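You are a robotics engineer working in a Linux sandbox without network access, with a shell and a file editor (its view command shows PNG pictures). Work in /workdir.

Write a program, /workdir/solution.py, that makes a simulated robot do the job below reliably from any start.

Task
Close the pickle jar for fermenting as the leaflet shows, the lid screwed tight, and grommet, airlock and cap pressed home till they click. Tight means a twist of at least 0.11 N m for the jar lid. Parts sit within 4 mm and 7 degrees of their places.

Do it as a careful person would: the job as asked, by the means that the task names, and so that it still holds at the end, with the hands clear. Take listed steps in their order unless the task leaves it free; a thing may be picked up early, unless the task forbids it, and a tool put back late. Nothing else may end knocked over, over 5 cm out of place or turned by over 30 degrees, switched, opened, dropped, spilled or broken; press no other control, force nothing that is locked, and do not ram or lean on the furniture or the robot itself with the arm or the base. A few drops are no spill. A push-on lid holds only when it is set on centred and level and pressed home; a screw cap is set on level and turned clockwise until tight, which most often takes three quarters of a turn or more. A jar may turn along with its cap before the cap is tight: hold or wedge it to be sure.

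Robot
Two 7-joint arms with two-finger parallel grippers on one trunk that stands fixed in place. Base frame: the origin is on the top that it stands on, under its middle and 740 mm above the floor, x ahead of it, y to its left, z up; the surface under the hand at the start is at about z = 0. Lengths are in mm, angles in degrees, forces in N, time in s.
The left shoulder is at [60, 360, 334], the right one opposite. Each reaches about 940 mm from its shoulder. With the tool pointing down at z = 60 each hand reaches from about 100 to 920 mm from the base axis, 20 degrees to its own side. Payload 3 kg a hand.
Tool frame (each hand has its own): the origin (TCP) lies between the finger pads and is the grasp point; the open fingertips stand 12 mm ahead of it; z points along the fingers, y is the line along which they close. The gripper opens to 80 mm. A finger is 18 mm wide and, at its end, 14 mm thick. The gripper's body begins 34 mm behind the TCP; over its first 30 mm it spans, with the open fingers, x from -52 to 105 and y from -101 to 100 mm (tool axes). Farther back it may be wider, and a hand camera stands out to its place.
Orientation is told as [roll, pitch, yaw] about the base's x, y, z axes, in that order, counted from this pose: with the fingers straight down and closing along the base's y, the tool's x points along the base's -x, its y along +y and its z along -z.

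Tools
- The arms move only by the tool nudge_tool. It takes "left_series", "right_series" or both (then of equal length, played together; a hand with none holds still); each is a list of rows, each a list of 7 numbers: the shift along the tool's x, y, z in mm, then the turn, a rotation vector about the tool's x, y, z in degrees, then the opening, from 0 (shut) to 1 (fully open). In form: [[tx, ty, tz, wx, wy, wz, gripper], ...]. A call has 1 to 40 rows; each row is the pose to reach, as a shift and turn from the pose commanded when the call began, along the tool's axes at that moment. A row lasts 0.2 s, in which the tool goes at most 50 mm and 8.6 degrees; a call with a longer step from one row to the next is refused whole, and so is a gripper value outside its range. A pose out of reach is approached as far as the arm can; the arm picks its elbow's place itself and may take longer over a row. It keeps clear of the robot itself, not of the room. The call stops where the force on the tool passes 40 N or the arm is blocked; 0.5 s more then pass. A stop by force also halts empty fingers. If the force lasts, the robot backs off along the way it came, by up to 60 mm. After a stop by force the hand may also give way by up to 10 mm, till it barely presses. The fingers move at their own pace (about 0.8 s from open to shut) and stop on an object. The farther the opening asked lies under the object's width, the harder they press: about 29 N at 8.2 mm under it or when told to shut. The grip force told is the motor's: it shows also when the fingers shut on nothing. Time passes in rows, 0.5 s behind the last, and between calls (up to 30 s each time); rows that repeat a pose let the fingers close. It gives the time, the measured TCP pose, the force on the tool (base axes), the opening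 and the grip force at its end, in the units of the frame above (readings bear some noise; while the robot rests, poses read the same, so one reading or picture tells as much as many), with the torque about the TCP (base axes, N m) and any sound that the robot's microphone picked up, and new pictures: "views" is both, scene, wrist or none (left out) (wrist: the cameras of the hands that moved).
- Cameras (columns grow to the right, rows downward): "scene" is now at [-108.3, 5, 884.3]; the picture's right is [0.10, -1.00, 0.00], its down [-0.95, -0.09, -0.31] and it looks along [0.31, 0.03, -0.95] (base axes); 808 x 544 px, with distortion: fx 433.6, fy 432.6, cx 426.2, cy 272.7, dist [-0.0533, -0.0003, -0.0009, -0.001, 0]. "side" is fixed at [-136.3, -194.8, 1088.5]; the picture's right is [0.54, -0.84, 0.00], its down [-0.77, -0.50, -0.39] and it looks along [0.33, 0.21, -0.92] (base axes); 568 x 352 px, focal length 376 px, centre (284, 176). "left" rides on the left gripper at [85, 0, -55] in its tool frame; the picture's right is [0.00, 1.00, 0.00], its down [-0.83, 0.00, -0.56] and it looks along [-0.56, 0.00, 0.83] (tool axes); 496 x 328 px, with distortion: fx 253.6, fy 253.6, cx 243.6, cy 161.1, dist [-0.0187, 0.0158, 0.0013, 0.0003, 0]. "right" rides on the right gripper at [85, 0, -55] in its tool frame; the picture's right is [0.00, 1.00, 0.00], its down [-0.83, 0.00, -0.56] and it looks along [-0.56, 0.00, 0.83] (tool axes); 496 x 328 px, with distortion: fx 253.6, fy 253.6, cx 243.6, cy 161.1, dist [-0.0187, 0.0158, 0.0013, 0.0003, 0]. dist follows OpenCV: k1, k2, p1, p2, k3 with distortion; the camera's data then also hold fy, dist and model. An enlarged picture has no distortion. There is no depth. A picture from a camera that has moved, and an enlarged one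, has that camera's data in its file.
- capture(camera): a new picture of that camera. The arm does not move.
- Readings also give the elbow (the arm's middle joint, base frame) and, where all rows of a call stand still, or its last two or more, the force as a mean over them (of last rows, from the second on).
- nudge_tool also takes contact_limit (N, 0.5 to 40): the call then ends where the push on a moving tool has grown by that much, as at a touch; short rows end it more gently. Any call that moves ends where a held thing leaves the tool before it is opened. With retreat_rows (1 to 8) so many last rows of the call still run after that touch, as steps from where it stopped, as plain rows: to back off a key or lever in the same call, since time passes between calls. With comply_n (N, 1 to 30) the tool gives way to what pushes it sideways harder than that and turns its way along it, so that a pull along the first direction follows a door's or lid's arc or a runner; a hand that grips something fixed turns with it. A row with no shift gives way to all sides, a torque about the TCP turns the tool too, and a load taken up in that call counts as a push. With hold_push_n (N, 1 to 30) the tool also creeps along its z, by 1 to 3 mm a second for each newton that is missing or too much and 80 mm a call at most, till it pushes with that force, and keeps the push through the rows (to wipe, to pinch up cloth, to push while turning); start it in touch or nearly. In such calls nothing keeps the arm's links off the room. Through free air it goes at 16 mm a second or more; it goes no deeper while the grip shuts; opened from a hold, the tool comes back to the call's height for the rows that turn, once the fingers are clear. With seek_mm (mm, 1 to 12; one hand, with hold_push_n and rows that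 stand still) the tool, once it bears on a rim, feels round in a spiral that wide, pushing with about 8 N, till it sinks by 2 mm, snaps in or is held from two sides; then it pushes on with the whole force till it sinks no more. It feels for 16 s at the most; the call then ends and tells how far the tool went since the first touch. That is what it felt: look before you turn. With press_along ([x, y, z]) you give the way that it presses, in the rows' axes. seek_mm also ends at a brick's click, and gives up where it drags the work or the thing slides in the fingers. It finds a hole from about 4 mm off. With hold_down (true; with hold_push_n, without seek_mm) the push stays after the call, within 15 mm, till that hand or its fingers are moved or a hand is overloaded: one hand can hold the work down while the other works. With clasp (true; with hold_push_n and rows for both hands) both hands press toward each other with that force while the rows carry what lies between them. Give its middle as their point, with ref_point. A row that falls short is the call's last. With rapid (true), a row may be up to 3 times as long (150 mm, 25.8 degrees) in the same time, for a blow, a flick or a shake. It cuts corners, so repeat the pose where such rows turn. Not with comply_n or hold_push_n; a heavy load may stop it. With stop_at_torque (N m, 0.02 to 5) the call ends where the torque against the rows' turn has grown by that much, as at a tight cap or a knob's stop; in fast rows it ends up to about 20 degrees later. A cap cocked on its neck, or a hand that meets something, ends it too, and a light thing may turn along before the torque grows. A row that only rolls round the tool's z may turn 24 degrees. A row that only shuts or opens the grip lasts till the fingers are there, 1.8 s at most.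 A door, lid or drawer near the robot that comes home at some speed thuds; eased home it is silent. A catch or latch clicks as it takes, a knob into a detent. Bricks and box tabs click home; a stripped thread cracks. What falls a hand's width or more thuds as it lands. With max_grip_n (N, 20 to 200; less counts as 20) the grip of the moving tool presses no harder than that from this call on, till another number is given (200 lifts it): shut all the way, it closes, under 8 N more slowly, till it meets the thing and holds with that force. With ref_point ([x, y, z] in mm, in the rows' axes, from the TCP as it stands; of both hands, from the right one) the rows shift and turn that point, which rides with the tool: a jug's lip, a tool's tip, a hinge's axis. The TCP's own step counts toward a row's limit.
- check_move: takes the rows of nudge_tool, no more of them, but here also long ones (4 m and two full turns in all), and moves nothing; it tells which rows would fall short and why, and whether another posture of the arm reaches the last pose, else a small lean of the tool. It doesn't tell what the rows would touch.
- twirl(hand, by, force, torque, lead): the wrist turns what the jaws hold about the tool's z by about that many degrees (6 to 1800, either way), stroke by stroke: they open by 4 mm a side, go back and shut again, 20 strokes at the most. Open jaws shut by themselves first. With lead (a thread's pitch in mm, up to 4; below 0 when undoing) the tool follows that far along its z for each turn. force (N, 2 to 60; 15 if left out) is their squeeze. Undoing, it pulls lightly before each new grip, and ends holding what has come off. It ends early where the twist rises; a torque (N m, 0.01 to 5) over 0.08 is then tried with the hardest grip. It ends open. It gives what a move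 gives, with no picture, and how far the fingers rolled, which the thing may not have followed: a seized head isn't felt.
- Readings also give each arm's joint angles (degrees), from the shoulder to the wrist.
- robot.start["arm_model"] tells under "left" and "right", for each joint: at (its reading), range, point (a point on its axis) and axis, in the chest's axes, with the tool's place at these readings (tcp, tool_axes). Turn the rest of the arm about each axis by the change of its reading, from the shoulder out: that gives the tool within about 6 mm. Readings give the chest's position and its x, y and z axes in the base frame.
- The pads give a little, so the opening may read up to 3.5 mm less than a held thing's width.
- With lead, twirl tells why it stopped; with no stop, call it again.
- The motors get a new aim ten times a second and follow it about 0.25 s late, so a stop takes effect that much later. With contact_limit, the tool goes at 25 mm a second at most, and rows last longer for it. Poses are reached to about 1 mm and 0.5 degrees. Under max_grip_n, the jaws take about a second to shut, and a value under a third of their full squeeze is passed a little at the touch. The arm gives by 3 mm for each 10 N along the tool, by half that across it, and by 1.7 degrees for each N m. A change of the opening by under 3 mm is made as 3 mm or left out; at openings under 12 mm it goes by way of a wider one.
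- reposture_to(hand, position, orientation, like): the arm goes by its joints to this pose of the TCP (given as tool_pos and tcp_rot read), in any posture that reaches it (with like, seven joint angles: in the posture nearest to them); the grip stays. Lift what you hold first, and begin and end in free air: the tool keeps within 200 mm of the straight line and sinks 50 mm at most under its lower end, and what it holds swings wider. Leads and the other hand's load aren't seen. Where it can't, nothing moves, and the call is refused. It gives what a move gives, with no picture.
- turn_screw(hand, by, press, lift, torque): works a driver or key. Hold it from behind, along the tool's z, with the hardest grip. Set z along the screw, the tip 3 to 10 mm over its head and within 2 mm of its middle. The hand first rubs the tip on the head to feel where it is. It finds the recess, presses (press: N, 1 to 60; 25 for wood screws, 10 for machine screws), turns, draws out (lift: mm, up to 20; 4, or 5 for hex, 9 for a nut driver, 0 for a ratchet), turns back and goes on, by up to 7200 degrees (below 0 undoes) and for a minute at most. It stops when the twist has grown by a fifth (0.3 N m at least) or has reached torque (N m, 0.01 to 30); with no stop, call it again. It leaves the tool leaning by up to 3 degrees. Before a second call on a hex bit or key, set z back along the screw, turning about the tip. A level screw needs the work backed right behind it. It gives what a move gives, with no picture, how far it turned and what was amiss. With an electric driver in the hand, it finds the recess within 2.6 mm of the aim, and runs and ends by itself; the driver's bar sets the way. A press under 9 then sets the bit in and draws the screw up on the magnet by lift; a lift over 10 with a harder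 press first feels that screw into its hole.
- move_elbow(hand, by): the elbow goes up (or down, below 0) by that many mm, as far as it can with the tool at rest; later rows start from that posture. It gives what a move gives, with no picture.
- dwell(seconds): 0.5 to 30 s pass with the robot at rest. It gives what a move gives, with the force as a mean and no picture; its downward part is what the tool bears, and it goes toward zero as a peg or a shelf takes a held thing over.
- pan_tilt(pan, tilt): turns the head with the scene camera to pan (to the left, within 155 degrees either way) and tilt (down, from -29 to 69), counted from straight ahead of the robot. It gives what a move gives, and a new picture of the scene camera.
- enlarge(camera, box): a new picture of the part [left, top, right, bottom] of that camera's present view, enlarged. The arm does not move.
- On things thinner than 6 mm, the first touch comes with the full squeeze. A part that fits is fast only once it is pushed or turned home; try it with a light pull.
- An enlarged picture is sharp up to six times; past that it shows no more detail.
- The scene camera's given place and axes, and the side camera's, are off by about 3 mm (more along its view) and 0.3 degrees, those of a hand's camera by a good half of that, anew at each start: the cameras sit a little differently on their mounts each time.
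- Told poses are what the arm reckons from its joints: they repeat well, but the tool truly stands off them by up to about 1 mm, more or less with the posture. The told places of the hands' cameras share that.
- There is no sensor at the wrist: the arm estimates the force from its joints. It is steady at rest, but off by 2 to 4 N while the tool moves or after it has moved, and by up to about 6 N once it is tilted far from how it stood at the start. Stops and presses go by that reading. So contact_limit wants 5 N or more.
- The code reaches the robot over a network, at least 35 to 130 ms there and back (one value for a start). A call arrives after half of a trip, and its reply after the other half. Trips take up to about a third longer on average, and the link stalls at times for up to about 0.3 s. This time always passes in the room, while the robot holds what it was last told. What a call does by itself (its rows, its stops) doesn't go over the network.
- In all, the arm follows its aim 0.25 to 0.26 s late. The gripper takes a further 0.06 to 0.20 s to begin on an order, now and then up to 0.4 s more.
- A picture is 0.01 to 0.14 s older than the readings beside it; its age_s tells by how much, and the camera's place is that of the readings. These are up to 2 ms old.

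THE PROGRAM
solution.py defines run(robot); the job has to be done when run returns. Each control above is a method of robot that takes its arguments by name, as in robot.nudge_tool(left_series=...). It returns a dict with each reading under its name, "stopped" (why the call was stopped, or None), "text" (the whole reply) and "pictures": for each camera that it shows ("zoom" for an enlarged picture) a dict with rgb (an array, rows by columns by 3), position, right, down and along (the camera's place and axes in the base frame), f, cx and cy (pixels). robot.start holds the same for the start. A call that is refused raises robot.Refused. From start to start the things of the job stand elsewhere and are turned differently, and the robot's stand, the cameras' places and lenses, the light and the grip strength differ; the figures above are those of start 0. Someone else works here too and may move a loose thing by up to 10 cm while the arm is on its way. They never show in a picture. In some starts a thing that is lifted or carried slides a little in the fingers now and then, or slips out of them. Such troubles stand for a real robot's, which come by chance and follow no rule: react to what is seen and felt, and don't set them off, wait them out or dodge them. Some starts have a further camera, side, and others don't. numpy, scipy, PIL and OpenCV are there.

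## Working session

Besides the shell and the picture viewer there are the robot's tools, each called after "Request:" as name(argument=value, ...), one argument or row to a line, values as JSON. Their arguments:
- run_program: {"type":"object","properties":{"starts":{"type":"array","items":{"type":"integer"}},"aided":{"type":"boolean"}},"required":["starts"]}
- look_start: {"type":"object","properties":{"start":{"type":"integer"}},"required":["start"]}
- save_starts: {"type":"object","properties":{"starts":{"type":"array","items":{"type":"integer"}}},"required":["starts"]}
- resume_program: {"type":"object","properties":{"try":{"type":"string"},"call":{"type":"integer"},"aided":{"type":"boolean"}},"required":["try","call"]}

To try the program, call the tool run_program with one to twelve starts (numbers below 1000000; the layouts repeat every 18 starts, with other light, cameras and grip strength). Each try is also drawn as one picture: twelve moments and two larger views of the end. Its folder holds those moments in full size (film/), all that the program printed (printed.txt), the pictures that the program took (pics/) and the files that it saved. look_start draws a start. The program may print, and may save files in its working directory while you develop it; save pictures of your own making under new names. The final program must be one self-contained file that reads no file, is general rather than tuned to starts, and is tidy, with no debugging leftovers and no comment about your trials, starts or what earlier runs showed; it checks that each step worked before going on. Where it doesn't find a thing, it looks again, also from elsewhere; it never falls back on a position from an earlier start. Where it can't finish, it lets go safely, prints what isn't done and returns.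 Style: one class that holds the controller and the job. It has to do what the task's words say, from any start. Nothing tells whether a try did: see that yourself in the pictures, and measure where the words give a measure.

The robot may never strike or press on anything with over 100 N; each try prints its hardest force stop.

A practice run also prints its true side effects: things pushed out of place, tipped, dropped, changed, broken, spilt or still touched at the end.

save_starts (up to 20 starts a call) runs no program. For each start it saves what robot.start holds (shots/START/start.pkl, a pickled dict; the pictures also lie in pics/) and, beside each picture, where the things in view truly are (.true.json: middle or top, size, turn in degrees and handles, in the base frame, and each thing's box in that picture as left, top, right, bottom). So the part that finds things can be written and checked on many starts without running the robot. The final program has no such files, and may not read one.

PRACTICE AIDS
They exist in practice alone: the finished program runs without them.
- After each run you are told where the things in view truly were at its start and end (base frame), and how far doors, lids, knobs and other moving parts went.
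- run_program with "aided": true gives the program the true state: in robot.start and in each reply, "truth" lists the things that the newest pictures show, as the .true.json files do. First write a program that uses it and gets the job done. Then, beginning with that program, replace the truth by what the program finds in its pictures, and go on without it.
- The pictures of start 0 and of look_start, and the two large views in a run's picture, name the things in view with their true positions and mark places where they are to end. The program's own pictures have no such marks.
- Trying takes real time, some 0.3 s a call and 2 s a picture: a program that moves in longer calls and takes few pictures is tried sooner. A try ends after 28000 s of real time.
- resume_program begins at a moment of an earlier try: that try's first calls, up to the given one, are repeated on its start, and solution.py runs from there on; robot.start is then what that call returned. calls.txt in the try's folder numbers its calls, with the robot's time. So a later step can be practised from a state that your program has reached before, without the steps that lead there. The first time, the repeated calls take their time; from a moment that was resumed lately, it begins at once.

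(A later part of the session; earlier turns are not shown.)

```bash
cd /workdir; cat src/g_survey.py src/g2_fallen.py
```

```text
    # ------------------------------------------------------------------ finding things

    def view(self, picture, wood=None):
        """Adds to a picture the depth at which the robot shows in it and its colours relative to the table's wood."""
        balls = [self.mast] + [np.c_[self.bulk(hand, self.joints(hand))[0], self.balls[:, 3]] for hand in HANDS]
        for hand in HANDS:
            place, axes = self.pose(hand)
            fingers = self.finger_balls(self.reading[hand + "_width"])
            balls.append(np.c_[place + fingers[:, :3] @ axes.T, fingers[:, 3] + 4])
        balls = np.vstack(balls)
        pixels, depths = self.project(picture, balls[:, :3])
        slant = np.linalg.norm(balls[:, :3] - picture["position"], axis=1) / np.maximum(depths, 1)
        cover = np.full(picture["rgb"].shape[:2], UNCOVERED, np.float32)
        for i in np.argsort(-depths):
            if depths[i] > 1.5 * balls[i, 3] + 40 and slant[i] < 1.8:
                radius = (balls[i, 3] + 2) * picture["f"] / depths[i] * np.sqrt(slant[i])
                cv2.circle(cover, tuple(pixels[i].astype(int).tolist()), int(radius) + 1, float(depths[i]), -1)
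        red, green, blue = np.moveaxis(np.log(picture["rgb"].astype(np.float32) + 6), -1, 0)
        view = dict(picture, cover=cover, colour=np.dstack([red - green, blue - green, green]))
        if wood is None:
            table = self.ground(TABLE_MIDDLE, (280, 520), 15)
            colours = self.sample(view["colour"], self.project(view, table)[0])
            woody = self.in_sight(view, table) & (np.abs(colours[..., :2] - WOOD) < WOOD_SPREAD).all(axis=-1)
            if woody.sum() < 60:
                return None
            wood = np.median(colours[woody], axis=0)
        return dict(view, colour=view["colour"] - wood, wood=wood)

    def in_sight(self, view, points):
        """Which points lie in the picture and are not hidden by the robot."""
        pixels, depths = self.project(view, points)
        return (depths > 50) & (self.sample(view["cover"], pixels) > depths)

    def cover(self, view, points):
        """Marks the part of a view that a convex thing with these points on it takes up."""
        pixels, depths = self.project(view, points)
        near = depths > 0.55 * np.linalg.norm(points - view["position"], axis=1)
        if near.sum() > 2:
            cv2.fillConvexPoly(view["cover"], cv2.convexHull(pixels[near].astype(np.int32)), 0)

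    def cover_thing(self, view, name, place, axis):
        self.cover(view, self.surface(name, place, axis, 3))

    def cover_leaflet(self, view):
        if self.leaflet is not None:
            x, y, heading = self.leaflet
            along, across = self.lattice((1, 1), 0.0625).T
            faces = np.c_[along / 2, across / 2, 1 - np.abs(across)] * LEAFLET
            self.cover(view, Rotation.from_euler("z", heading, degrees=True).apply(faces) + [x, y, 0])

    @staticmethod
    def likeness(colours, name):
        """How surely, from 0 to 1, each colour is that of the named thing rather than of wood or anything else."""
        own, wood = (np.exp(-0.5 * (((colours - mean) / spread) ** 2).sum(-1))
                     for mean, spread in (COLOURS[name], COLOURS["wood"]))
        return (own / (own + (name != "wood") * wood + 0.05)).astype(np.float32)

    def layer(self, view, name, ground, height):
        """On a level grid at this height: where the view sees, and where it sees the thing's colour and wood."""
        points = ground + height * UP
        seen = self.in_sight(view, points).astype(np.float32)
        colours = self.sample(view["colour"], self.project(view, points)[0])
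        own = np.max([self.likeness(colours, part) for part in [name] + self.stack * (name == "jar")], axis=0)
        return np.dstack([seen, seen * own, seen * self.likeness(colours, "wood")])

    @staticmethod
    def ground(middle, spans, step):
        """A grid of points on the table."""
        x, y = (centre + np.arange(-span, span + 1, step) for centre, span in zip(middle, spans))
        return np.dstack(np.meshgrid(x, y, [0.0], indexing="ij")).reshape(len(x), len(y), 3)

    @staticmethod
    def average(image, mask):
        return cv2.filter2D(image, -1, (mask / mask.sum()).astype(np.float32), borderType=cv2.BORDER_CONSTANT)

    def search(self, views, name, middle=TABLE_MIDDLE, spans=TABLE_SPANS, heights=()):
        """Where the views best show a patch of a thing's colour and size with wood round it, and how well."""
        radius, heights = SLICES[name][0], heights or SLICES[name][1]
        step = 2.5 if radius < 20 else 4.0
        ground = self.ground(middle, spans, step) + PARTS["lid"].seat * (name == self.vessel() == "lid") * UP
        distance = np.linalg.norm(self.ground((0, 0), [step * ((radius + 18) // step)] * 2, step), axis=-1)
        total, weight = 0, 0.25
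        for view in views:
            layers = np.array([self.layer(view, name, ground, height) for height in heights])
            layers = np.dstack([layers[..., :2].min(axis=0), layers[..., 0].min(axis=0) * layers[..., 2].max(axis=0)])
            inside = self.average(layers, distance < radius - 1)
            ring = self.average(layers, (distance > radius + 4) & (distance < radius + 16))
            sight = inside[..., 0] ** 2 * np.clip(ring[..., 0], 0, 1) ** 0.5
            inside, ring = (part / (part[..., :1] + 0.01) for part in (inside, ring))
            total = total + sight * (inside[..., 1] - ring[..., 1]) * (0.25 + 0.75 * ring[..., 2])
            weight = weight + sight
        score = total / weight
        best = np.unravel_index(score.argmax(), score.shape)
        return ground[best] + FOOT_HEIGHTS.get(name, 0) * UP, score[best]

    def search_leaflet(self, views):
        """The place and heading near the jar at which the views best show the folded leaflet with wood round it."""
        jar = self.search(views, "jar")[0]
        ground, local = self.ground(jar[:2], [LEAFLET_RANGE + 240] * 2, 10), self.ground((0, 0), (270, 270), 10)
        shares = np.array([0.02, 0.3, 0.6, 0.85])
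        layers = np.array([[self.layer(view, "leaflet", ground, share * LEAFLET[2]) for view in views] for share in shares])
        paper = (layers @ [1, 1, -3]).sum(axis=1) / (layers[..., 0].sum(axis=1) + 0.5)
        wood, near = layers[0, ..., 2].max(axis=0), np.linalg.norm(ground - jar, axis=-1) < LEAFLET_RANGE
        found = []
        for heading in range(0, 180, 4):
            along, across = np.moveaxis(np.abs(Rotation.from_euler("z", -heading, degrees=True).apply(
                local.reshape(-1, 3)).reshape(local.shape)[..., :2]) - np.divide(LEAFLET[:2], 2), -1, 0)
            score = np.mean([self.average(level, np.maximum(along, across + share * LEAFLET[1] / 2) < 0)
                             for share, level in zip(shares, paper)], axis=0)
            score = score * self.average(wood, np.abs(np.maximum(along, across) - 20) < 15) * near
            best = np.unravel_index(score.argmax(), score.shape)
            found.append((score[best], *ground[best][:2], heading))
        return max(found)[1:]

    def picture(self, camera):
        picture = self.call("capture", camera=camera)["pictures"][camera]
        return self.mounted(camera, picture) if camera in HANDS else picture

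    def look(self, cameras):
        """New views of these cameras, as far as they show the table, with a held part covered."""
        views = [view for view in map(self.view, map(self.picture, cameras)) if view is not None]
        for view in views if self.held else ():
            self.cover_thing(view, *self.held_part())
        return views

    def covered(self, views, names):
        """Copies of the views with the leaflet and these things covered."""
        views = [dict(view, cover=view["cover"].copy()) for view in views]
        for view in views:
            self.cover_leaflet(view)
            for name in self.things.keys() & names:
                self.cover_thing(view, name, *self.things[name])
        return views

    def fixed_cameras(self):
        return [camera for camera in self.robot.start["pictures"] if camera not in HANDS]

    def look_from(self, spot):
        """Points a hand's camera straight down from a spot high above the table and gives its view."""
        hands = [self.held[0]] if self.held else HANDS
        turns = [(self.rotation(0, CAMERA_PITCH, yaw), abs(yaw) / 20) for yaw in (0, -15, 15, -60, 60, 180)]
        offset = self.mounts[hands[0]]["position"]
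        plan = self.approach(self.plan(hands, [(spot - axes @ offset, axes, cost, 0 * UP) for axes, cost in turns]))
        return self.look([plan["hand"]]) if plan else []

    def survey(self, wanted):
        """Looks over the table, from further places if need be, till the wanted things are found."""
        first = self.leaflet is None
        self.views = self.look_from(np.array(LOOKOUTS[0], float))
        for count, spot in enumerate(LOOKOUTS[1:]):
            self.views += self.look_from(np.array(spot, float)) + self.look(self.fixed_cameras())
            if first:
                self.leaflet = self.search_leaflet(self.views)
            found = self.find_things(1 - 0.1 * count)
            missing = [name for name in wanted if name not in found]
            if not missing and count >= self.attempt - 1:
                return
        raise RuntimeError("this was not found: " + ", ".join(missing))

    def vessel(self):
        """The thing by which the jar is best seen from above."""
        return "lid" if "lid" in self.stack else "jar"

    def loose(self):
        """The jar and the parts that stand about, the largest first."""
        taken = ["jar", *self.stack, self.stray, self.held and self.held[1]]
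        return [self.vessel()] + [name for name in SLICES if name not in taken]

    def spot(self, views, name, others, strictness, *area):
        """Where the views show a thing clearly enough once the others are covered, or None."""
        stack = ["jar"] + self.stack if name != self.vessel() else []
        place, score = self.search(self.covered(views, others + stack), name, *area)
        return place if score > strictness * (JAR_SIGHTED if name == self.vessel() else SIGHTED) else None

    def find_things(self, strictness):
        """Searches the survey's views for the jar and the loose parts and gives those that show."""
        found = []
        for name in self.loose():
            area = ()
            if name == "airlock" and "grommet" in found:
                area = self.things["grommet"][0][:2], (75, 75)
            elif name == self.vessel() and self.stack:
                area = self.things[name][0][:2], (125, 125)
            place = self.spot(self.views, name, found, strictness * (0.75 if area else 1), *area)
            if place is not None:
                self.note(name, place)
                found.append(name)
        if {"grommet", "airlock"} <= set(found):
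            self.things["block"] = ((self.things["grommet"][0] + self.things["airlock"][0]) / 2 * [1, 1, 0], UP)
        return found

    def note(self, name, place):
        """Notes where a thing stands, and with it those that it stands together with."""
        stack = ["jar"] + self.stack
        company = stack if name in stack and name != "press" else ["block"] * (name == "airlock" != self.stray)
        was, axis = self.things.get(name, (place, UP))
        for other in self.things.keys() & company:
            self.things[other] = (self.things[other][0] + (place - was) * [1, 1, 0], UP)
        self.things[name] = (place, axis)

    def glance(self, hand):
        """Looks whether the things in a hand's view are still in their places, and tells if one has been moved."""
        views, moved = self.look([hand]), False
        for name in self.loose() if views else ():
            was, others = self.things[name][0], [other for other in self.loose() if other != name]
            place = self.spot(views, name, others, 1.25, was[:2], (125, 125))
            top = was + (SLICES[name][1][-1] - FOOT_HEIGHTS.get(name, 0)) * UP
            if (place is not None and np.linalg.norm((place - was)[:2]) > (28 if name == self.vessel() else 20)
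                    and self.in_sight(self.covered(views, others)[0], top)):
                self.note(name, place)
                moved = True
        return moved

    def zoom(self, hand, points, radius):
        """An enlarged picture, from a hand's camera, of all that lies within this radius of the points."""
        camera = self.mounted(hand, self.robot.start["pictures"][hand])
        size = np.array(camera["rgb"].shape[1::-1])
        pixels, depths = self.project(camera, np.array(points))
        reach = (radius * camera["f"] / np.maximum(depths, 30))[:, None] * 1.1
        box = np.clip([(pixels - reach).min(axis=0), (pixels + reach).max(axis=0)], 0, size).astype(int)
        if (box[1] - box[0]).min() < 12:
            raise RuntimeError(f"what the {hand} camera should see is out of its view")
        return self.mounted(hand, self.call("enlarge", camera=hand, box=box.ravel().tolist())["pictures"]["zoom"])

    def close_up(self, hand, name, place, axis, margin):
        """An enlarged picture of a thing, or of the top of a tall one."""
        radius, height = self.extent(name)
        return self.zoom(hand, place + np.outer([max(height - 90, 0), height], axis), radius + margin)

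    def pinpoint(self, hand, name, span, rise=0.0, trust=0.0):
        """Measures a standing thing's place in a close-up and gives it, with how well the outline fits."""
        place, axis = self.things[name]
        others = [self.held_part()] if self.held else []
        # Of a bell in the airlock the top still shows, through the cup's mouth.
        others += [(other, self.things[other][0] - 8 * (name == "bell") * UP, UP) for other in self.stack if other != name]
        freedoms, spans = (np.r_[SLIDE, RAISE], (span, span, rise)) if rise else (SLIDE, (span, span))
        picture = self.close_up(hand, name, place, axis, span + 3)
        place, _, quality = self.fit(picture, name, place, axis, freedoms, spans, others, trust)
        return place, quality

    def held_part(self):
        """The name, place and axis of the part in the hand."""
        hand, name, offset, axis = self.held
        place, axes = self.pose(hand)
        return name, place + axes @ offset, axes @ axis

    def check_held(self):
        hand, name = self.held[:2]
        if abs(self.reading[hand + "_width"] - PARTS[name].width) > 7:
            self.held = None
            raise RuntimeError(f"the {name} is not in the {hand} hand")

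    def measure_held(self, strict=True):
        """Measures in a close-up how the held part sits between the fingers."""
        self.check_held()
        hand = self.held[0]
        name, place, axis = self.held_part()
        tool, axes = self.pose(hand)
        picture = self.close_up(hand, name, place, axis, 10)
        swing = axes[:, 1] / max(self.extent(name)[0], self.extent(name)[1] / 2)
        freedoms, spans = [np.r_[axes[:, 0], 0, 0, 0], np.r_[axes[:, 2], 0, 0, 0], np.r_[0, 0, 0, swing]], (7, 7, 5)
        if name == "grommet":
            # Squeezed flat between black pads, it shows too little for more than how far it has slid down.
            picture["right"] = picture["right"] * min((self.reading[hand + "_width"] + 2) / (2 * self.extent(name)[0]), 1)
            freedoms, spans = RAISE, (4,)
        place, axis, quality = self.fit(picture, name, place, axis, freedoms, spans, trust=TRUST)
        if quality > (GLASS_FITS if name == "airlock" else FITS) or name == "grommet":
            self.held = (hand, name, (place - tool) @ axes, axis @ axes)
        elif strict:
            raise RuntimeError(f"the {name} does not sit in the {hand} hand as it should")

    # ------------------------------------------------------------------ finding a fallen part

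    @staticmethod
    def floor(point):
        """The height of what a fallen part rests on if its bulk is at this point: the block or the table."""
        return BLOCK_HEIGHT * (point[2] > BLOCK_HEIGHT + 1)

    def look_round(self, name, spot):
        """Slanting close-ups of a spot from all sides that a hand can get to."""
        views, mount = [], self.mounts["right"]
        for side in range(0, 360, 90):
            turns = [(self.rotation(0, tilt, side + yaw), abs(tilt + 18) + abs(yaw) / 3)
                     for tilt in (-18, -5, 15) for yaw in range(-30, 31, 15)]
            options = [(spot - axes @ (mount["position"] + distance * mount["along"]), axes, cost + distance / 4, 0 * UP)
                       for axes, cost in turns for distance in (190, 330)]
            plan = self.approach(self.plan(HANDS, options, FULL_OPENING))
            if plan:
                hand = plan["hand"]
                self.grip(hand, FULL_OPENING)
                self.descend(hand, plan["place"], plan["axes"])
                views += [self.view(self.zoom(hand, [spot], 45 + TUMBLERS[name][0]), view["wood"])
                          for view in self.look([hand])]
        return views

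    def densest(self, views, name, near):
        """The middle of the largest lump near a spot that has a part's colour in all the views that see it."""
        points = near + self.lattice((50, 50, 50), 2.5)
        seen, own = np.moveaxis([self.layer(view, name, points[None], 0)[0, :, :2] for view in views], -1, 0)
        lump = (seen.sum(axis=0) >= 2) & (own >= 0.5 * seen).all(axis=0) & (points[:, 2] > 0)
        return points[gaussian_filter(lump.reshape(41, 41, 41) * 1.0, self.extent(name)[0] / 4).argmax()]

    def stencil(self, view, name, centre):
        """A small square of a close-up round this centre: where it sees, and where it shows the part's colour."""
        middle, depth = self.project(view, centre)
        gain = 56 * depth / view["f"] / (np.hypot(self.extent(name)[0], TUMBLERS[name][0]) + 8)
        pixels = middle + (np.dstack(np.mgrid[-64:64, -64:64][::-1]) + PIXEL_MIDDLE) / gain
        seen = np.float32(self.sample(view["cover"], pixels) > 0.9 * UNCOVERED)
        own = seen * np.clip(2.5 * self.likeness(self.sample(view["colour"], pixels), name) - 0.5, 0, 1)
        patches = cv2.connectedComponents(np.uint8(own > 0))[1]
        own *= np.isin(patches, patches[52:76, 52:76])
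        cx, cy = ([view["cx"], view["cy"]] - middle) * gain + 64
        return dict(view, f=view["f"] * gain, fy=view["f"] * gain, cx=cx, cy=cy, seen=seen, own=own)

    def overlap(self, stencils, name, centre, axis, floor):
        """How well, from 0 to 1, a part's silhouette covers the patches of its colour in the stencils."""
        bodies = self.surface(name, centre - TUMBLERS[name][0] * axis, axis).reshape(len(SHAPES[name][0]), -1, 3)
        bodies[..., 2] = np.maximum(bodies[..., 2], floor - 1)
        shared, joined = 0, 1
        for stencil in stencils:
            mask = np.zeros_like(stencil["seen"])
            for pixels in self.project(stencil, bodies)[0]:
                cv2.fillConvexPoly(mask, cv2.convexHull(np.int32(16 * (pixels - PIXEL_MIDDLE))), 1, shift=4)
            shared += (mask * stencil["own"]).sum()
            joined += np.maximum(mask * stencil["seen"], stencil["own"]).sum()
        return shared / joined

    def fit_silhouette(self, views, name, centre):
        """The centre and axis at which a part best covers its colour in the views, and how well it does."""
        stencils, floor, fits = [self.stencil(view, name, centre) for view in views], self.floor(centre), []
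        guesses = Rotation.random(200, 0).apply(UP)
        for guess in sorted(guesses, key=lambda axis: -self.overlap(stencils, name, centre, axis, floor)):
            if len(fits) < 16 and all(guess @ fit[3] < 0.8 for fit in fits):
                swings = np.linalg.svd(guess[None])[2][1:] / 15

                def pose(values):
                    return centre + values[:3], self.unit(guess + values[3:] @ swings)

                best = minimize(lambda values: -self.overlap(stencils, name, *pose(values), floor), np.zeros(5),
                                method="Nelder-Mead",
                                options=dict(initial_simplex=3 * np.eye(6)[:, 1:], xatol=0.15, fatol=1e-3))
                fits.append((*pose(best.x), -best.fun, guess))
        return max(fits, key=lambda fit: fit[2])[:3]

    def end_light(self, views, name, centre, outward):
        """How much brighter than its side one end of a hollow part looks; its mouth looks darker."""
        radius, height = self.extent(name)
        across = np.linalg.svd(outward[None])[2][1:]
        disc = centre + height / 2 * outward + self.lattice((0.7, 0.7), 0.1) @ across * (radius - 3)
        lights = []
        for view in views:
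            toward = self.unit(view["position"] - centre)
            if toward @ outward > 0.3 and self.in_sight(view, disc).all():
                around = Rotation.from_rotvec(np.outer(np.linspace(-0.9, 0.9, 15), outward))
                side = centre + radius * around.apply(self.unit(across @ toward) @ across)
                end_red, side_red = (self.sample(view["colour"], self.project(view, points)[0]) @ [1, 0, 1]
                                     for points in (disc, side))
                lights.append(np.percentile(end_red, 25) - np.median(side_red))
        return np.mean(lights) if lights else MOUTH_SHADE * (1 + 2.5 * np.hypot(*outward[:2]))

    def locate(self, name, near):
        """Looks from all sides whether a light part lies near a spot, and if so notes how it lies."""
        views = self.covered(self.look_round(name, near), self.things.keys() - {name, "block"})
        if len(views) < 2:
            return False
        centre, axis, quality = self.fit_silhouette(views, name, self.densest(views, name, near))
        if abs(axis[2]) > np.cos(np.radians(22)):
            axis = np.sign(axis[2]) * UP
        if name in HOLLOW:
            axis = max((axis, -axis), key=lambda head: self.end_light(views, name, centre, head))
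        place = centre - TUMBLERS[name][0] * axis
        if not self.floor(centre):
            place[2] -= np.clip(self.surface(name, place, axis)[:, 2].min() - 0.5, -3, 3)
            place[2] *= axis[2] < 1
        if quality > OVERLAPS:
            self.things[name] = (place, axis)
        return quality > OVERLAPS

    def find_stray(self, name):
        """Tries the likeliest spots of the survey for a light part that may have fallen, and tells if it is there."""
        views = self.covered(self.views, self.things.keys() - {name, "block"} | set(self.stack))
        taken = self.lattice((100, 70, 30), 10) + [-30, 0, 30]
        for _ in range(3):
            for view in views:
                self.cover(view, taken)
            finds = [(*self.search(views, name, heights=[height]), height) for height in (12, 24, 36, 66)]
            place, score, height = max(finds, key=lambda find: find[1])
            if score > SIGHTED / 3 and self.locate(name, np.r_[place[:2], height]):
                return True
            taken = self.lattice((30, 30, 10), 10) + np.r_[place[:2], height]
        return False
```

```bash
cd /workdir; cat devlog.py e.py e4.py mk.sh ed.py lib.py; ls runs | tail -40
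```

```text
import pickle, time, traceback, sys
LOG=open('log.txt','w',buffering=1)
def log(*a): print(*a,file=LOG)
def r1(v): return np.round(np.asarray(v,float),1).tolist()
class Logged(PickleJarRobot):
    T={}; heard=[]; n=0; npic=0
    def call(self, control, **a):
        try: r=PickleJarRobot.call(self,control,**a)
        except self.robot.Refused as e:
            log('   REFUSED',control,str(e)[:150]); raise
        self.n+=1
        if 'truth' in r: self.T=dict(self.T,**{t['name'].split()[-1]:t for t in r['truth']})
        h=a.get('hand') or ('left' if 'left_series' in a else 'right')
        ex=[x[x.find("):")+1:][:110] for x in r['text'].split('\n') if not x.startswith(('left_','right_','time','chest','head','stops so','every row','truth')) and 'joints allow' not in x]
        self.heard+=[x[7:] for x in ex if x.startswith('heard')]+[x[7:] for x in r['text'].split('\n') if x.startswith('heard')][:0]
        ex=[x for x in ex if 'hardest press' not in x]
        if control in('enlarge','capture'): return r
        if control=='check_move':
            if ex: log('   check',ex)
            return r
        o={k:v for k,v in a.items() if k not in('left_series','right_series','hand','position','orientation','like')}
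        log('%6.1f %s %s'%(r['time'],control[:5],h[0]),r[h+'_tool_pos'],r[h+'_tcp_rot'],'F',r[h+'_force'],'Mz',r[h+'_moment'][2],'w',r[h+'_width'],r[h+'_grip_force'],np.round(r[h+'_joint angles']).astype(int).tolist() if r.get('stopped') and 'asked' not in r['stopped'] else '',o or '',ex or '')
        return r
    def err(self,name,place,axis):
        t=self.T.get(name)
        if not t: return ''
        return 'err %s tilt %s'%(r1(place+axis*t['size'][2]/2*(1 if t['tilt']<20 else 1)-t['centre']),t['tilt'])
    def fit(self,picture,name,place,axis,freedoms,spans,others=(),trust=0.):
        out=PickleJarRobot.fit(self,picture,name,place,axis,freedoms,spans,others,trust)
        self.npic+=1
        pickle.dump(dict(picture=picture,name=name,place=place,axis=axis,freedoms=freedoms,spans=spans,others=others,out=out,truth=self.T),open('fit%03d_%s.pkl'%(self.npic,name),'wb'))
        log('   FIT%03d %s %s moved %s lean %.1f q %.2f'%(self.npic,name,r1(out[0]),r1(out[0]-place),np.degrees(np.arccos(min(1,out[1][2]))),out[2]),self.err(name,*out[:2]))
        return out
    def look(self,cameras):
        V=PickleJarRobot.look(self,cameras)
        for v in V:
            self.npic+=1
            pickle.dump(dict(view={k:x for k,x in v.items() if k not in('colour','cover')},reading={k:x for k,x in self.reading.items() if k not in('pictures','truth')},things=dict(self.things),held=self.held,done=list(self.done),leaflet=self.leaflet,truth=self.T),open('view%03d.pkl'%self.npic,'wb'))
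        return V
    def look_round(self,name,spot):
        V=PickleJarRobot.look_round(self,name,spot); self.npic+=1
        pickle.dump(dict(views=[{k:x for k,x in v.items() if k not in('colour',)} for v in V],name=name,spot=spot,things=dict(self.things),leaflet=self.leaflet,truth=self.T),open('round%03d_%s.pkl'%(self.npic,name),'wb'))
        return V
    def fit_silhouette(self,views,name,centre):
        out=PickleJarRobot.fit_silhouette(self,views,name,centre); log('   SIL%03d'%self.npic,name,len(views),'views',r1(centre),r1(out[0]),'tilt %.0f q %.2f'%(self.angle(out[1],UP),out[2])); return out
    def end_light(self,views,name,c,o):
        x=PickleJarRobot.end_light(self,views,name,c,o); log('   END',r1(o),'%.2f'%x); return x
    def locate(self,name,near):
        ok=PickleJarRobot.locate(self,name,near); t=self.T.get(name,{})
        log('   LOCATE',name,ok,r1(near),*(('tilt %.0f'%self.angle(self.things[name][1],UP),self.err(name,*self.things[name])) if ok else (t.get('centre'),t.get('tilt')))); return ok
    def bring_foot(self,foot,within,lean=0.):
        if lean or self.angle(self.held[3],-UP)>8: log('   SLANT %.0f lean %d'%(self.angle(self.held[3],-UP),lean))
        return PickleJarRobot.bring_foot(self,foot,within,lean)
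    def search(self,views,name,*a,**k):
        out=PickleJarRobot.search(self,views,name,*a,**k)
        was=self.things.get(name)
        if len(views)>1 or (out[1]>0.3 and was is not None and np.linalg.norm((out[0]-was[0])[:2])>15): log('   search',name,len(views),r1(out[0]),'%.2f'%out[1],self.err(name,out[0],UP))
        return out
    def way_clear(self,*a):
        ok=PickleJarRobot.way_clear(self,*a)
        if not ok: log('   WAY not clear')
        return ok
    def approach(self,plans):
        p=PickleJarRobot.approach(self,plans)
        if plans: log('   plan',p and (p['hand'],'park',p['park'],'room',round(p['room']),r1(p['joints'])))
        return p
def traced(n):
    f=getattr(Logged,n)
    def g(self,*a,**k):
        log('==',n,*[x for x in a if isinstance(x,str)])
        try: return f(self,*a,**k)
        except Exception as e:
            log('!!',n,repr(e)[:200]); raise
    setattr(Logged,n,g)
for n in "survey pick_up set_down insert mount screw_lid recover tamp inspect retire".split():
    if hasattr(Logged,n): traced(n)
_rec=Logged.recover; Logged.tries=[]
def _r(self,name): self.tries.append(name); return _rec(self,name)
Logged.recover=_r
def run(robot):
    j=Logged(robot); t0=time.time()
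    try: j.run()
    except Exception: log(traceback.format_exc()); print(traceback.format_exc()[-300:])
    print('real',round(time.time()-t0),'attempts',j.tries,[h[:7] for h in j.heard])
def zs(j):
    j.call('capture',camera=j.H); return {k:j.T[k]['centre'] for k in ('grommet','airlock','cap') if k in j.T}
def note(j,*a): log('@@',*a)
def tamp(j,method):
    hand=j.H=j.over_stack('cap'); hover,axes=j.pose(hand); j.sounds=[]
    place=j.seat('cap')+25*UP; j.grip(hand,0)
    j.move(hand,place+10*UP,axes,pace=8,within=0.8,contact_limit=8); j.glide(hand,place-4*UP,axes,pace=2,contact_limit=6)
    if method=='plain': j.press_home(hand)
    else:
        for i in range(40):
            if j.sounds or j.push(hand)>33: break
            p,a=j.pose(hand); F=np.array(j.reading[hand+'_force'])
            if method=='small': j.glide(hand,p-0.6*UP,a)
            if method=='relief': j.glide(hand,p-1.5*UP+0.15*F*[1,1,0],a)
            if method=='comply': j.glide(hand,p-2*UP,a,pace=1,comply_n=1)
            if method=='hold': j.play(hand,np.zeros((5,6)),hold_push_n=min(30,8+3*i))
            if method=='hold' and i>9: break
    F=j.reading[hand+'_force']; j.move(hand,hover,axes,pace=12); j.grip(hand,58)
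    note(j,'tamp',method,hand,F,j.sounds,zs(j))
def pull(j,limit):
    hand=j.H=j.over_stack('cap'); hover,axes=j.pose(hand); j.sounds=[]
    place=j.seat('cap')+14.5*UP
    j.move(hand,place+20*UP,axes,pace=8,within=0.8); j.move(hand,place,axes,pace=4,within=0.8); j.grip(hand,0,30)
    z0=j.pose(hand)[0][2]; f0=j.push(hand); R=[]; s0=list(j.sounds)
    for i in range(16):
        p,a=j.pose(hand); j.glide(hand,p+1.0*UP,a); R.append((round(j.pose(hand)[0][2]-z0,1),round(j.push(hand)-f0),len(j.sounds)))
        if R[-1][0]>4 or R[-1][1]<-limit: break
    T=zs(j); note(j,'pull',s0,R,j.sounds,T); j.sounds=[]
    if R[-1][0]>4:
        j.glide(hand,place-2*UP,axes,pace=1,contact_limit=6)
    else: j.glide(hand,j.pose(hand)[0]-len(R)*UP,axes)
    j.grip(hand,50); j.move(hand,hover,axes,pace=12); note(j,'  back',j.sounds,zs(j)); return T
def run(robot):
    j=Logged(robot); t0=time.time()
    try:
        for hand in HANDS: j.calibrate(hand,robot.start["pictures"][hand])
        j.survey(SLICES)
        for name in ('lid','grommet','airlock','bell'):
            j.persevere(name); j.done.append(name)
        j.put_on('cap')
        tamp(j,'plain'); pull(j,6)
        for m in ('plain','small','relief','hold','comply'):
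            tamp(j,m); pull(j,36)
    except Exception: log(traceback.format_exc()); print(traceback.format_exc()[-300:])
    print('real',round(time.time()-t0))
python3 - "$1" <<'G'
import lib,sys
open('solution.py','w').write(lib.build()+open('devlog.py').read()+open(sys.argv[1] or 'e.py').read())
G
def edit(p,*pairs):
    s=open('src/'+p).read()
    for a,b in pairs:
        if s.count(a)!=1: print('MISMATCH',p,s.count(a),a[:90]); continue
        s=s.replace(a,b)
    open('src/'+p,'w').write(s)
def method(p,name,text):
    """replace a whole method"""
    import re
    s=open('src/'+p).read(); m=re.search(r'(    @staticmethod\n)?    def %s\(.*?(?=\n    def |\n    @static|\n    # -----|\Z)'%name,s,re.S)
    open('src/'+p,'w').write(s[:m.start()]+text+s[m.end()+(0 if text else 1):])
import pickle,json,glob,time,sys,re
def build(parts='b_init c_kin d_move e_vision f_shapes g_survey g2_fallen h_job'.split(),extra=''):
    import os
    return open('src/a_head.py').read()+extra+''.join(open(f'src/{p}.py').read() for p in parts if os.path.exists(f'src/{p}.py'))
exec(build())
class Stub:
    def __init__(s,st): s.start=st
def load(i): return pickle.load(open(f'shots/{i}/start.pkl','rb'))
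def truth(i):
    T={}
    for k in range(i%18,54,18):
      for f in glob.glob(f'shots/{k}/pics/*.true.json'):
        for t in json.load(open(f))['things']: T[t['name'].split()[-1]]=t
    return T
def bot(i): return PickleJarRobot(Stub(load(i)))
020_start40
020_start41
020_start42
020_start43
020_start44
020_start45
020_start46
020_start47
020_start48
020_start49
020_start50
020_start51
021_start52
021_start53
021_start54
021_start55
021_start56
021_start57
021_start58
021_start59
021_start60
021_start61
021_start62
021_start63
022_start20
022_start22
022_start23
022_start25
022_start26
022_start29
022_start30
022_start31
022_start32
022_start34
022_start40
022_start51
023_start29
023_start31
023_start32
023_start51
```

```bash
cd /workdir; for s in 29 31 32 51; do echo "--- $s"; grep '@@' runs/023_start$s/log.txt | cut -c1-330; done
```

```text
--- 29
@@ tamp plain left [-0.7, 6.8, 35.0] ['heard: snap, pop'] {'grommet': [137.0, 14.0, 192.0], 'airlock': [137.0, 14.0, 222.0], 'cap': [137.0, 14.0, 260.0]}
@@ pull [] [(np.float64(1.3), -1, 0), (np.float64(2.2), -3, 0), (np.float64(3.0), -2, 0), (np.float64(4.0), -2, 0), (np.float64(5.1), -2, 0)] [] {'grommet': [137.0, 14.0, 197.0], 'airlock': [138.0, 14.0, 227.0], 'cap': [138.0, 14.0, 265.0]}
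@@   back [] {'grommet': [137.0, 14.0, 193.0], 'airlock': [137.0, 14.0, 224.0], 'cap': [137.0, 14.0, 261.0]}
@@ tamp plain left [1.9, 5.3, 38.9] [] {'grommet': [137.0, 14.0, 192.0], 'airlock': [137.0, 14.0, 222.0], 'cap': [137.0, 14.0, 260.0]}
@@ pull [] [(np.float64(1.2), 3, 0), (np.float64(1.2), 0, 0), (np.float64(2.9), 0, 0), (np.float64(3.9), 0, 0), (np.float64(4.9), -1, 0)] [] {'grommet': [137.0, 14.0, 196.0], 'airlock': [137.0, 14.0, 227.0], 'cap': [137.0, 14.0, 265.0]}
@@   back [] {'grommet': [138.0, 14.0, 193.0], 'airlock': [138.0, 14.0, 224.0], 'cap': [138.0, 14.0, 261.0]}
@@ tamp small left [0.1, 6.0, 34.8] [] {'grommet': [137.0, 14.0, 192.0], 'airlock': [137.0, 14.0, 222.0], 'cap': [137.0, 14.0, 260.0]}
@@ pull [] [(np.float64(1.3), 2, 0), (np.float64(2.0), 0, 0), (np.float64(2.2), -1, 0), (np.float64(3.2), -2, 0), (np.float64(4.3), -2, 0)] [] {'grommet': [137.0, 14.0, 196.0], 'airlock': [137.0, 14.0, 227.0], 'cap': [137.0, 14.0, 264.0]}
@@   back [] {'grommet': [137.0, 14.0, 193.0], 'airlock': [137.0, 14.0, 224.0], 'cap': [137.0, 14.0, 261.0]}
@@ tamp relief left [-0.8, 3.1, 36.4] [] {'grommet': [137.0, 14.0, 192.0], 'airlock': [137.0, 14.0, 222.0], 'cap': [137.0, 14.0, 260.0]}
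@@ pull [] [(np.float64(1.2), 3, 0), (np.float64(1.3), 0, 0), (np.float64(2.0), 0, 0), (np.float64(3.3), -1, 0), (np.float64(4.1), -2, 0)] [] {'grommet': [137.0, 14.0, 196.0], 'airlock': [137.0, 14.0, 227.0], 'cap': [137.0, 14.0, 264.0]}
@@   back [] {'grommet': [137.0, 14.0, 193.0], 'airlock': [137.0, 14.0, 224.0], 'cap': [137.0, 14.0, 261.0]}
@@ tamp hold left [-3.8, 4.8, 30.1] [] {'grommet': [137.0, 14.0, 193.0], 'airlock': [137.0, 14.0, 224.0], 'cap': [137.0, 14.0, 261.0]}
@@ pull [] [(np.float64(1.1), 0, 0), (np.float64(1.9), 0, 0), (np.float64(2.8), -1, 0), (np.float64(3.6), -2, 0), (np.float64(4.6), -3, 0)] [] {'grommet': [137.0, 14.0, 197.0], 'airlock': [137.0, 14.0, 228.0], 'cap': [137.0, 14.0, 266.0]}
@@   back [] {'grommet': [137.0, 14.0, 193.0], 'airlock': [137.0, 14.0, 224.0], 'cap': [137.0, 14.0, 261.0]}
@@ tamp comply left [1.9, 1.0, 34.9] [] {'grommet': [137.0, 14.0, 192.0], 'airlock': [137.0, 14.0, 222.0], 'cap': [137.0, 14.0, 260.0]}
@@ pull [] [(np.float64(1.5), 1, 0), (np.float64(2.1), 0, 0), (np.float64(3.0), 0, 0), (np.float64(3.8), 0, 0), (np.float64(4.8), 0, 0)] [] {'grommet': [137.0, 14.0, 197.0], 'airlock': [137.0, 14.0, 227.0], 'cap': [137.0, 14.0, 265.0]}
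@@   back [] {'grommet': [137.0, 14.0, 193.0], 'airlock': [137.0, 14.0, 224.0], 'cap': [137.0, 14.0, 261.0]}
--- 31
@@ tamp plain left [-2.8, 6.2, 35.2] ['heard: snap, pop'] {'grommet': [194.0, 20.0, 192.0], 'airlock': [194.0, 20.0, 222.0], 'cap': [194.0, 20.0, 260.0]}
@@ pull [] [(np.float64(1.1), 1, 0), (np.float64(2.2), 0, 0), (np.float64(3.2), 0, 0), (np.float64(4.1), 0, 0)] [] {'grommet': [194.0, 21.0, 196.0], 'airlock': [193.0, 21.0, 226.0], 'cap': [193.0, 21.0, 264.0]}
@@   back [] {'grommet': [193.0, 21.0, 193.0], 'airlock': [193.0, 21.0, 224.0], 'cap': [193.0, 21.0, 261.0]}
@@ tamp plain left [-4.2, 5.6, 35.2] [] {'grommet': [194.0, 20.0, 192.0], 'airlock': [194.0, 20.0, 222.0], 'cap': [194.0, 20.0, 260.0]}
@@ pull [] [(np.float64(1.1), 0, 0), (np.float64(1.9), -1, 0), (np.float64(2.7), -1, 0), (np.float64(3.6), -2, 0), (np.float64(4.6), -1, 0)] [] {'grommet': [194.0, 21.0, 196.0], 'airlock': [193.0, 21.0, 227.0], 'cap': [193.0, 21.0, 265.0]}
@@   back [] {'grommet': [194.0, 21.0, 193.0], 'airlock': [194.0, 21.0, 224.0], 'cap': [194.0, 21.0, 261.0]}
@@ tamp small left [-3.9, 5.2, 35.1] [] {'grommet': [194.0, 20.0, 192.0], 'airlock': [194.0, 20.0, 222.0], 'cap': [194.0, 20.0, 260.0]}
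@@ pull [] [(np.float64(1.2), 1, 0), (np.float64(2.2), 1, 0), (np.float64(3.1), 1, 0), (np.float64(3.9), 1, 0), (np.float64(4.8), 1, 0)] [] {'grommet': [193.0, 21.0, 196.0], 'airlock': [193.0, 21.0, 227.0], 'cap': [193.0, 21.0, 265.0]}
@@   back [] {'grommet': [193.0, 21.0, 193.0], 'airlock': [193.0, 21.0, 224.0], 'cap': [193.0, 21.0, 261.0]}
@@ tamp relief left [0.0, 3.0, 34.2] [] {'grommet': [193.0, 21.0, 192.0], 'airlock': [193.0, 21.0, 222.0], 'cap': [193.0, 21.0, 260.0]}
@@ pull [] [(np.float64(1.1), 0, 0), (np.float64(2.0), -1, 0), (np.float64(3.1), -2, 0), (np.float64(3.9), -2, 0), (np.float64(4.7), -2, 0)] [] {'grommet': [193.0, 21.0, 196.0], 'airlock': [193.0, 21.0, 227.0], 'cap': [193.0, 21.0, 265.0]}
@@   back [] {'grommet': [193.0, 21.0, 193.0], 'airlock': [193.0, 21.0, 224.0], 'cap': [193.0, 21.0, 261.0]}
@@ tamp hold left [-4.4, 2.5, 27.9] [] {'grommet': [194.0, 20.0, 192.0], 'airlock': [194.0, 20.0, 222.0], 'cap': [194.0, 20.0, 260.0]}
@@ pull [] [(np.float64(1.2), 0, 0), (np.float64(1.2), -1, 0), (np.float64(2.1), -2, 0), (np.float64(3.2), -1, 0), (np.float64(4.3), -2, 0)] [] {'grommet': [193.0, 21.0, 196.0], 'airlock': [193.0, 21.0, 227.0], 'cap': [193.0, 21.0, 264.0]}
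@@   back [] {'grommet': [194.0, 21.0, 193.0], 'airlock': [194.0, 21.0, 224.0], 'cap': [194.0, 21.0, 261.0]}
@@ tamp comply left [-3.5, -0.8, 35.7] [] {'grommet': [193.0, 21.0, 192.0], 'airlock': [193.0, 21.0, 222.0], 'cap': [193.0, 21.0, 260.0]}
@@ pull [] [(np.float64(1.3), 0, 0), (np.float64(2.1), -1, 0), (np.float64(3.1), -2, 0), (np.float64(4.2), -2, 0)] [] {'grommet': [193.0, 21.0, 196.0], 'airlock': [193.0, 21.0, 227.0], 'cap': [193.0, 21.0, 264.0]}
@@   back [] {'grommet': [194.0, 21.0, 193.0], 'airlock': [194.0, 21.0, 224.0], 'cap': [194.0, 21.0, 261.0]}
--- 32
@@ tamp plain left [-1.0, 7.0, 36.0] ['heard: snap, pop'] {'grommet': [164.0, 31.0, 192.0], 'airlock': [164.0, 31.0, 222.0], 'cap': [164.0, 31.0, 260.0]}
@@ pull [] [(np.float64(1.0), 1, 0), (np.float64(1.8), -1, 0), (np.float64(2.7), -1, 0), (np.float64(3.6), -1, 0), (np.float64(4.6), -2, 0)] [] {'grommet': [164.0, 31.0, 197.0], 'airlock': [164.0, 31.0, 227.0], 'cap': [164.0, 31.0, 265.0]}
@@   back [] {'grommet': [164.0, 31.0, 193.0], 'airlock': [164.0, 31.0, 224.0], 'cap': [164.0, 31.0, 261.0]}
@@ tamp plain left [-3.6, 4.5, 34.8] [] {'grommet': [164.0, 32.0, 193.0], 'airlock': [164.0, 32.0, 224.0], 'cap': [164.0, 32.0, 261.0]}
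@@ pull [] [(np.float64(1.0), 0, 0), (np.float64(1.9), 0, 0), (np.float64(2.8), 0, 0), (np.float64(4.8), -1, 0)] [] {'grommet': [164.0, 32.0, 197.0], 'airlock': [164.0, 32.0, 228.0], 'cap': [164.0, 32.0, 266.0]}
@@   back [] {'grommet': [164.0, 31.0, 193.0], 'airlock': [164.0, 31.0, 224.0], 'cap': [164.0, 31.0, 261.0]}
@@ tamp small left [-2.3, 5.4, 34.5] [] {'grommet': [164.0, 31.0, 192.0], 'airlock': [164.0, 31.0, 222.0], 'cap': [164.0, 31.0, 260.0]}
@@ pull [] [(np.float64(0.8), 0, 0), (np.float64(1.8), -1, 0), (np.float64(3.0), -1, 0), (np.float64(3.6), 0, 0), (np.float64(4.7), 0, 0)] [] {'grommet': [164.0, 31.0, 197.0], 'airlock': [164.0, 31.0, 227.0], 'cap': [164.0, 31.0, 265.0]}
@@   back [] {'grommet': [164.0, 31.0, 193.0], 'airlock': [164.0, 31.0, 224.0], 'cap': [164.0, 31.0, 261.0]}
@@ tamp relief left [-0.1, 2.1, 34.9] [] {'grommet': [164.0, 32.0, 192.0], 'airlock': [164.0, 32.0, 222.0], 'cap': [164.0, 32.0, 260.0]}
@@ pull [] [(np.float64(1.3), 0, 0), (np.float64(2.1), -2, 0), (np.float64(3.0), -2, 0), (np.float64(4.0), -1, 0), (np.float64(5.1), -2, 0)] [] {'grommet': [164.0, 32.0, 196.0], 'airlock': [164.0, 32.0, 227.0], 'cap': [164.0, 31.0, 265.0]}
@@   back [] {'grommet': [164.0, 31.0, 193.0], 'airlock': [164.0, 31.0, 224.0], 'cap': [164.0, 31.0, 261.0]}
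@@ tamp hold left [-1.7, 5.4, 30.0] [] {'grommet': [164.0, 31.0, 192.0], 'airlock': [164.0, 31.0, 222.0], 'cap': [164.0, 31.0, 260.0]}
@@ pull [] [(np.float64(1.1), 1, 0), (np.float64(2.2), 0, 0), (np.float64(2.9), 0, 0), (np.float64(3.8), -1, 0), (np.float64(4.8), -2, 0)] [] {'grommet': [164.0, 31.0, 197.0], 'airlock': [164.0, 31.0, 227.0], 'cap': [164.0, 32.0, 265.0]}
@@   back [] {'grommet': [164.0, 31.0, 193.0], 'airlock': [164.0, 31.0, 224.0], 'cap': [164.0, 31.0, 261.0]}
@@ tamp comply left [-3.3, 0.8, 35.5] [] {'grommet': [164.0, 32.0, 193.0], 'airlock': [164.0, 32.0, 224.0], 'cap': [164.0, 32.0, 261.0]}
@@ pull [] [(np.float64(0.8), 0, 0), (np.float64(2.0), -1, 0), (np.float64(2.9), -1, 0), (np.float64(3.9), -1, 0), (np.float64(4.8), -1, 0)] [] {'grommet': [164.0, 32.0, 198.0], 'airlock': [164.0, 32.0, 228.0], 'cap': [164.0, 32.0, 266.0]}
@@   back [] {'grommet': [164.0, 32.0, 193.0], 'airlock': [164.0, 32.0, 224.0], 'cap': [164.0, 32.0, 261.0]}
--- 51
@@ tamp plain left [-1.3, 8.0, 30.2] ['heard: snap, pop', 'heard: snap'] {'grommet': [147.0, -15.0, 192.0], 'airlock': [147.0, -15.0, 222.0], 'cap': [147.0, -15.0, 260.0]}
@@ pull [] [(np.float64(0.0), -5, 0), (np.float64(0.1), -7, 0)] [] {'grommet': [147.0, -15.0, 192.0], 'airlock': [147.0, -15.0, 222.0], 'cap': [147.0, -15.0, 260.0]}
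@@   back [] {'grommet': [147.0, -15.0, 192.0], 'airlock': [147.0, -15.0, 222.0], 'cap': [147.0, -15.0, 260.0]}
@@ tamp plain left [-2.9, 8.3, 35.2] ['heard: pop', 'heard: snap'] {'grommet': [147.0, -16.0, 192.0], 'airlock': [147.0, -16.0, 222.0], 'cap': [147.0, -16.0, 260.0]}
@@ pull [] [(np.float64(0.1), -4, 0), (np.float64(0.2), -7, 0), (np.float64(0.2), -10, 0), (np.float64(3.7), -1, 1), (np.float64(4.8), -1, 1)] ['heard: pop'] {'grommet': [147.0, -15.0, 192.0], 'airlock': [147.0, -15.0, 222.0], 'cap': [147.0, -15.0, 265.0]}
@@   back [] {'grommet': [147.0, -15.0, 192.0], 'airlock': [147.0, -15.0, 222.0], 'cap': [147.0, -16.0, 261.0]}
@@ tamp small left [0.7, 6.4, 25.2] ['heard: snap'] {'grommet': [147.0, -15.0, 192.0], 'airlock': [147.0, -15.0, 222.0], 'cap': [147.0, -15.0, 260.0]}
@@ pull [] [(np.float64(0.1), -3, 0), (np.float64(0.1), -7, 0), (np.float64(0.2), -10, 0), (np.float64(0.7), -12, 0), (np.float64(1.5), -12, 0), (np.float64(2.8), -15, 0), (np.float64(3.4), -15, 0), (np.float64(4.3), -16, 0)] [] {'grommet': [147.0, -15.0, 196.0], 'airlock': [147.0, -15.0, 227.0], 'cap': [147.0, -15.0, 264.0]}
@@   back [] {'grommet': [150.0, -17.0, 192.0], 'airlock': [150.0, -17.0, 222.0], 'cap': [150.0, -17.0, 260.0]}
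@@ tamp relief left [-1.6, 2.4, 34.8] [] {'grommet': [150.0, -17.0, 192.0], 'airlock': [150.0, -17.0, 222.0], 'cap': [150.0, -17.0, 260.0]}
@@ pull [] [(np.float64(0.0), 0, 0), (np.float64(0.1), -3, 0), (np.float64(0.1), -6, 0), (np.float64(0.3), -10, 0), (np.float64(1.4), -13, 0), (np.float64(2.5), -16, 0), (np.float64(3.4), -16, 0), (np.float64(4.3), -16, 0)] [] {'grommet': [150.0, -17.0, 195.0], 'airlock': [150.0, -17.0, 226.0], 'cap': [150.0, -17.0, 264.0]}
@@   back ['heard: pop'] {'grommet': [150.0, -18.0, 192.0], 'airlock': [150.0, -18.0, 222.0], 'cap': [150.0, -18.0, 261.0]}
@@ tamp hold left [-3.3, 7.8, 27.1] ['heard: snap'] {'grommet': [150.0, -18.0, 192.0], 'airlock': [150.0, -18.0, 222.0], 'cap': [150.0, -18.0, 260.0]}
@@ pull [] [(np.float64(0.1), -3, 0), (np.float64(0.1), -6, 0), (np.float64(0.2), -9, 0), (np.float64(1.0), -12, 0), (np.float64(1.8), -12, 0), (np.float64(3.2), -16, 0), (np.float64(4.4), -16, 0)] [] {'grommet': [151.0, -18.0, 195.0], 'airlock': [151.0, -18.0, 226.0], 'cap': [151.0, -18.0, 264.0]}
@@   back [] {'grommet': [151.0, -18.0, 192.0], 'airlock': [151.0, -18.0, 222.0], 'cap': [151.0, -18.0, 260.0]}
@@ tamp comply left [0.4, 4.6, 33.4] [] {'grommet': [151.0, -18.0, 192.0], 'airlock': [151.0, -18.0, 222.0], 'cap': [151.0, -18.0, 260.0]}
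@@ pull [] [(np.float64(0.0), -3, 0), (np.float64(0.1), -6, 0), (np.float64(0.2), -10, 0), (np.float64(0.6), -12, 0), (np.float64(1.7), -13, 0), (np.float64(2.4), -16, 0), (np.float64(3.6), -16, 0), (np.float64(4.4), -17, 0)] [] {'grommet': [151.0, -17.0, 196.0], 'airlock': [151.0, -17.0, 226.0], 'cap': [150.0, -17.0, 264.0]}
@@   back ['heard: pop'] {'grommet': [152.0, -18.0, 192.0], 'airlock': [152.0, -18.0, 222.0], 'cap': [152.0, -18.0, 261.0]}
```

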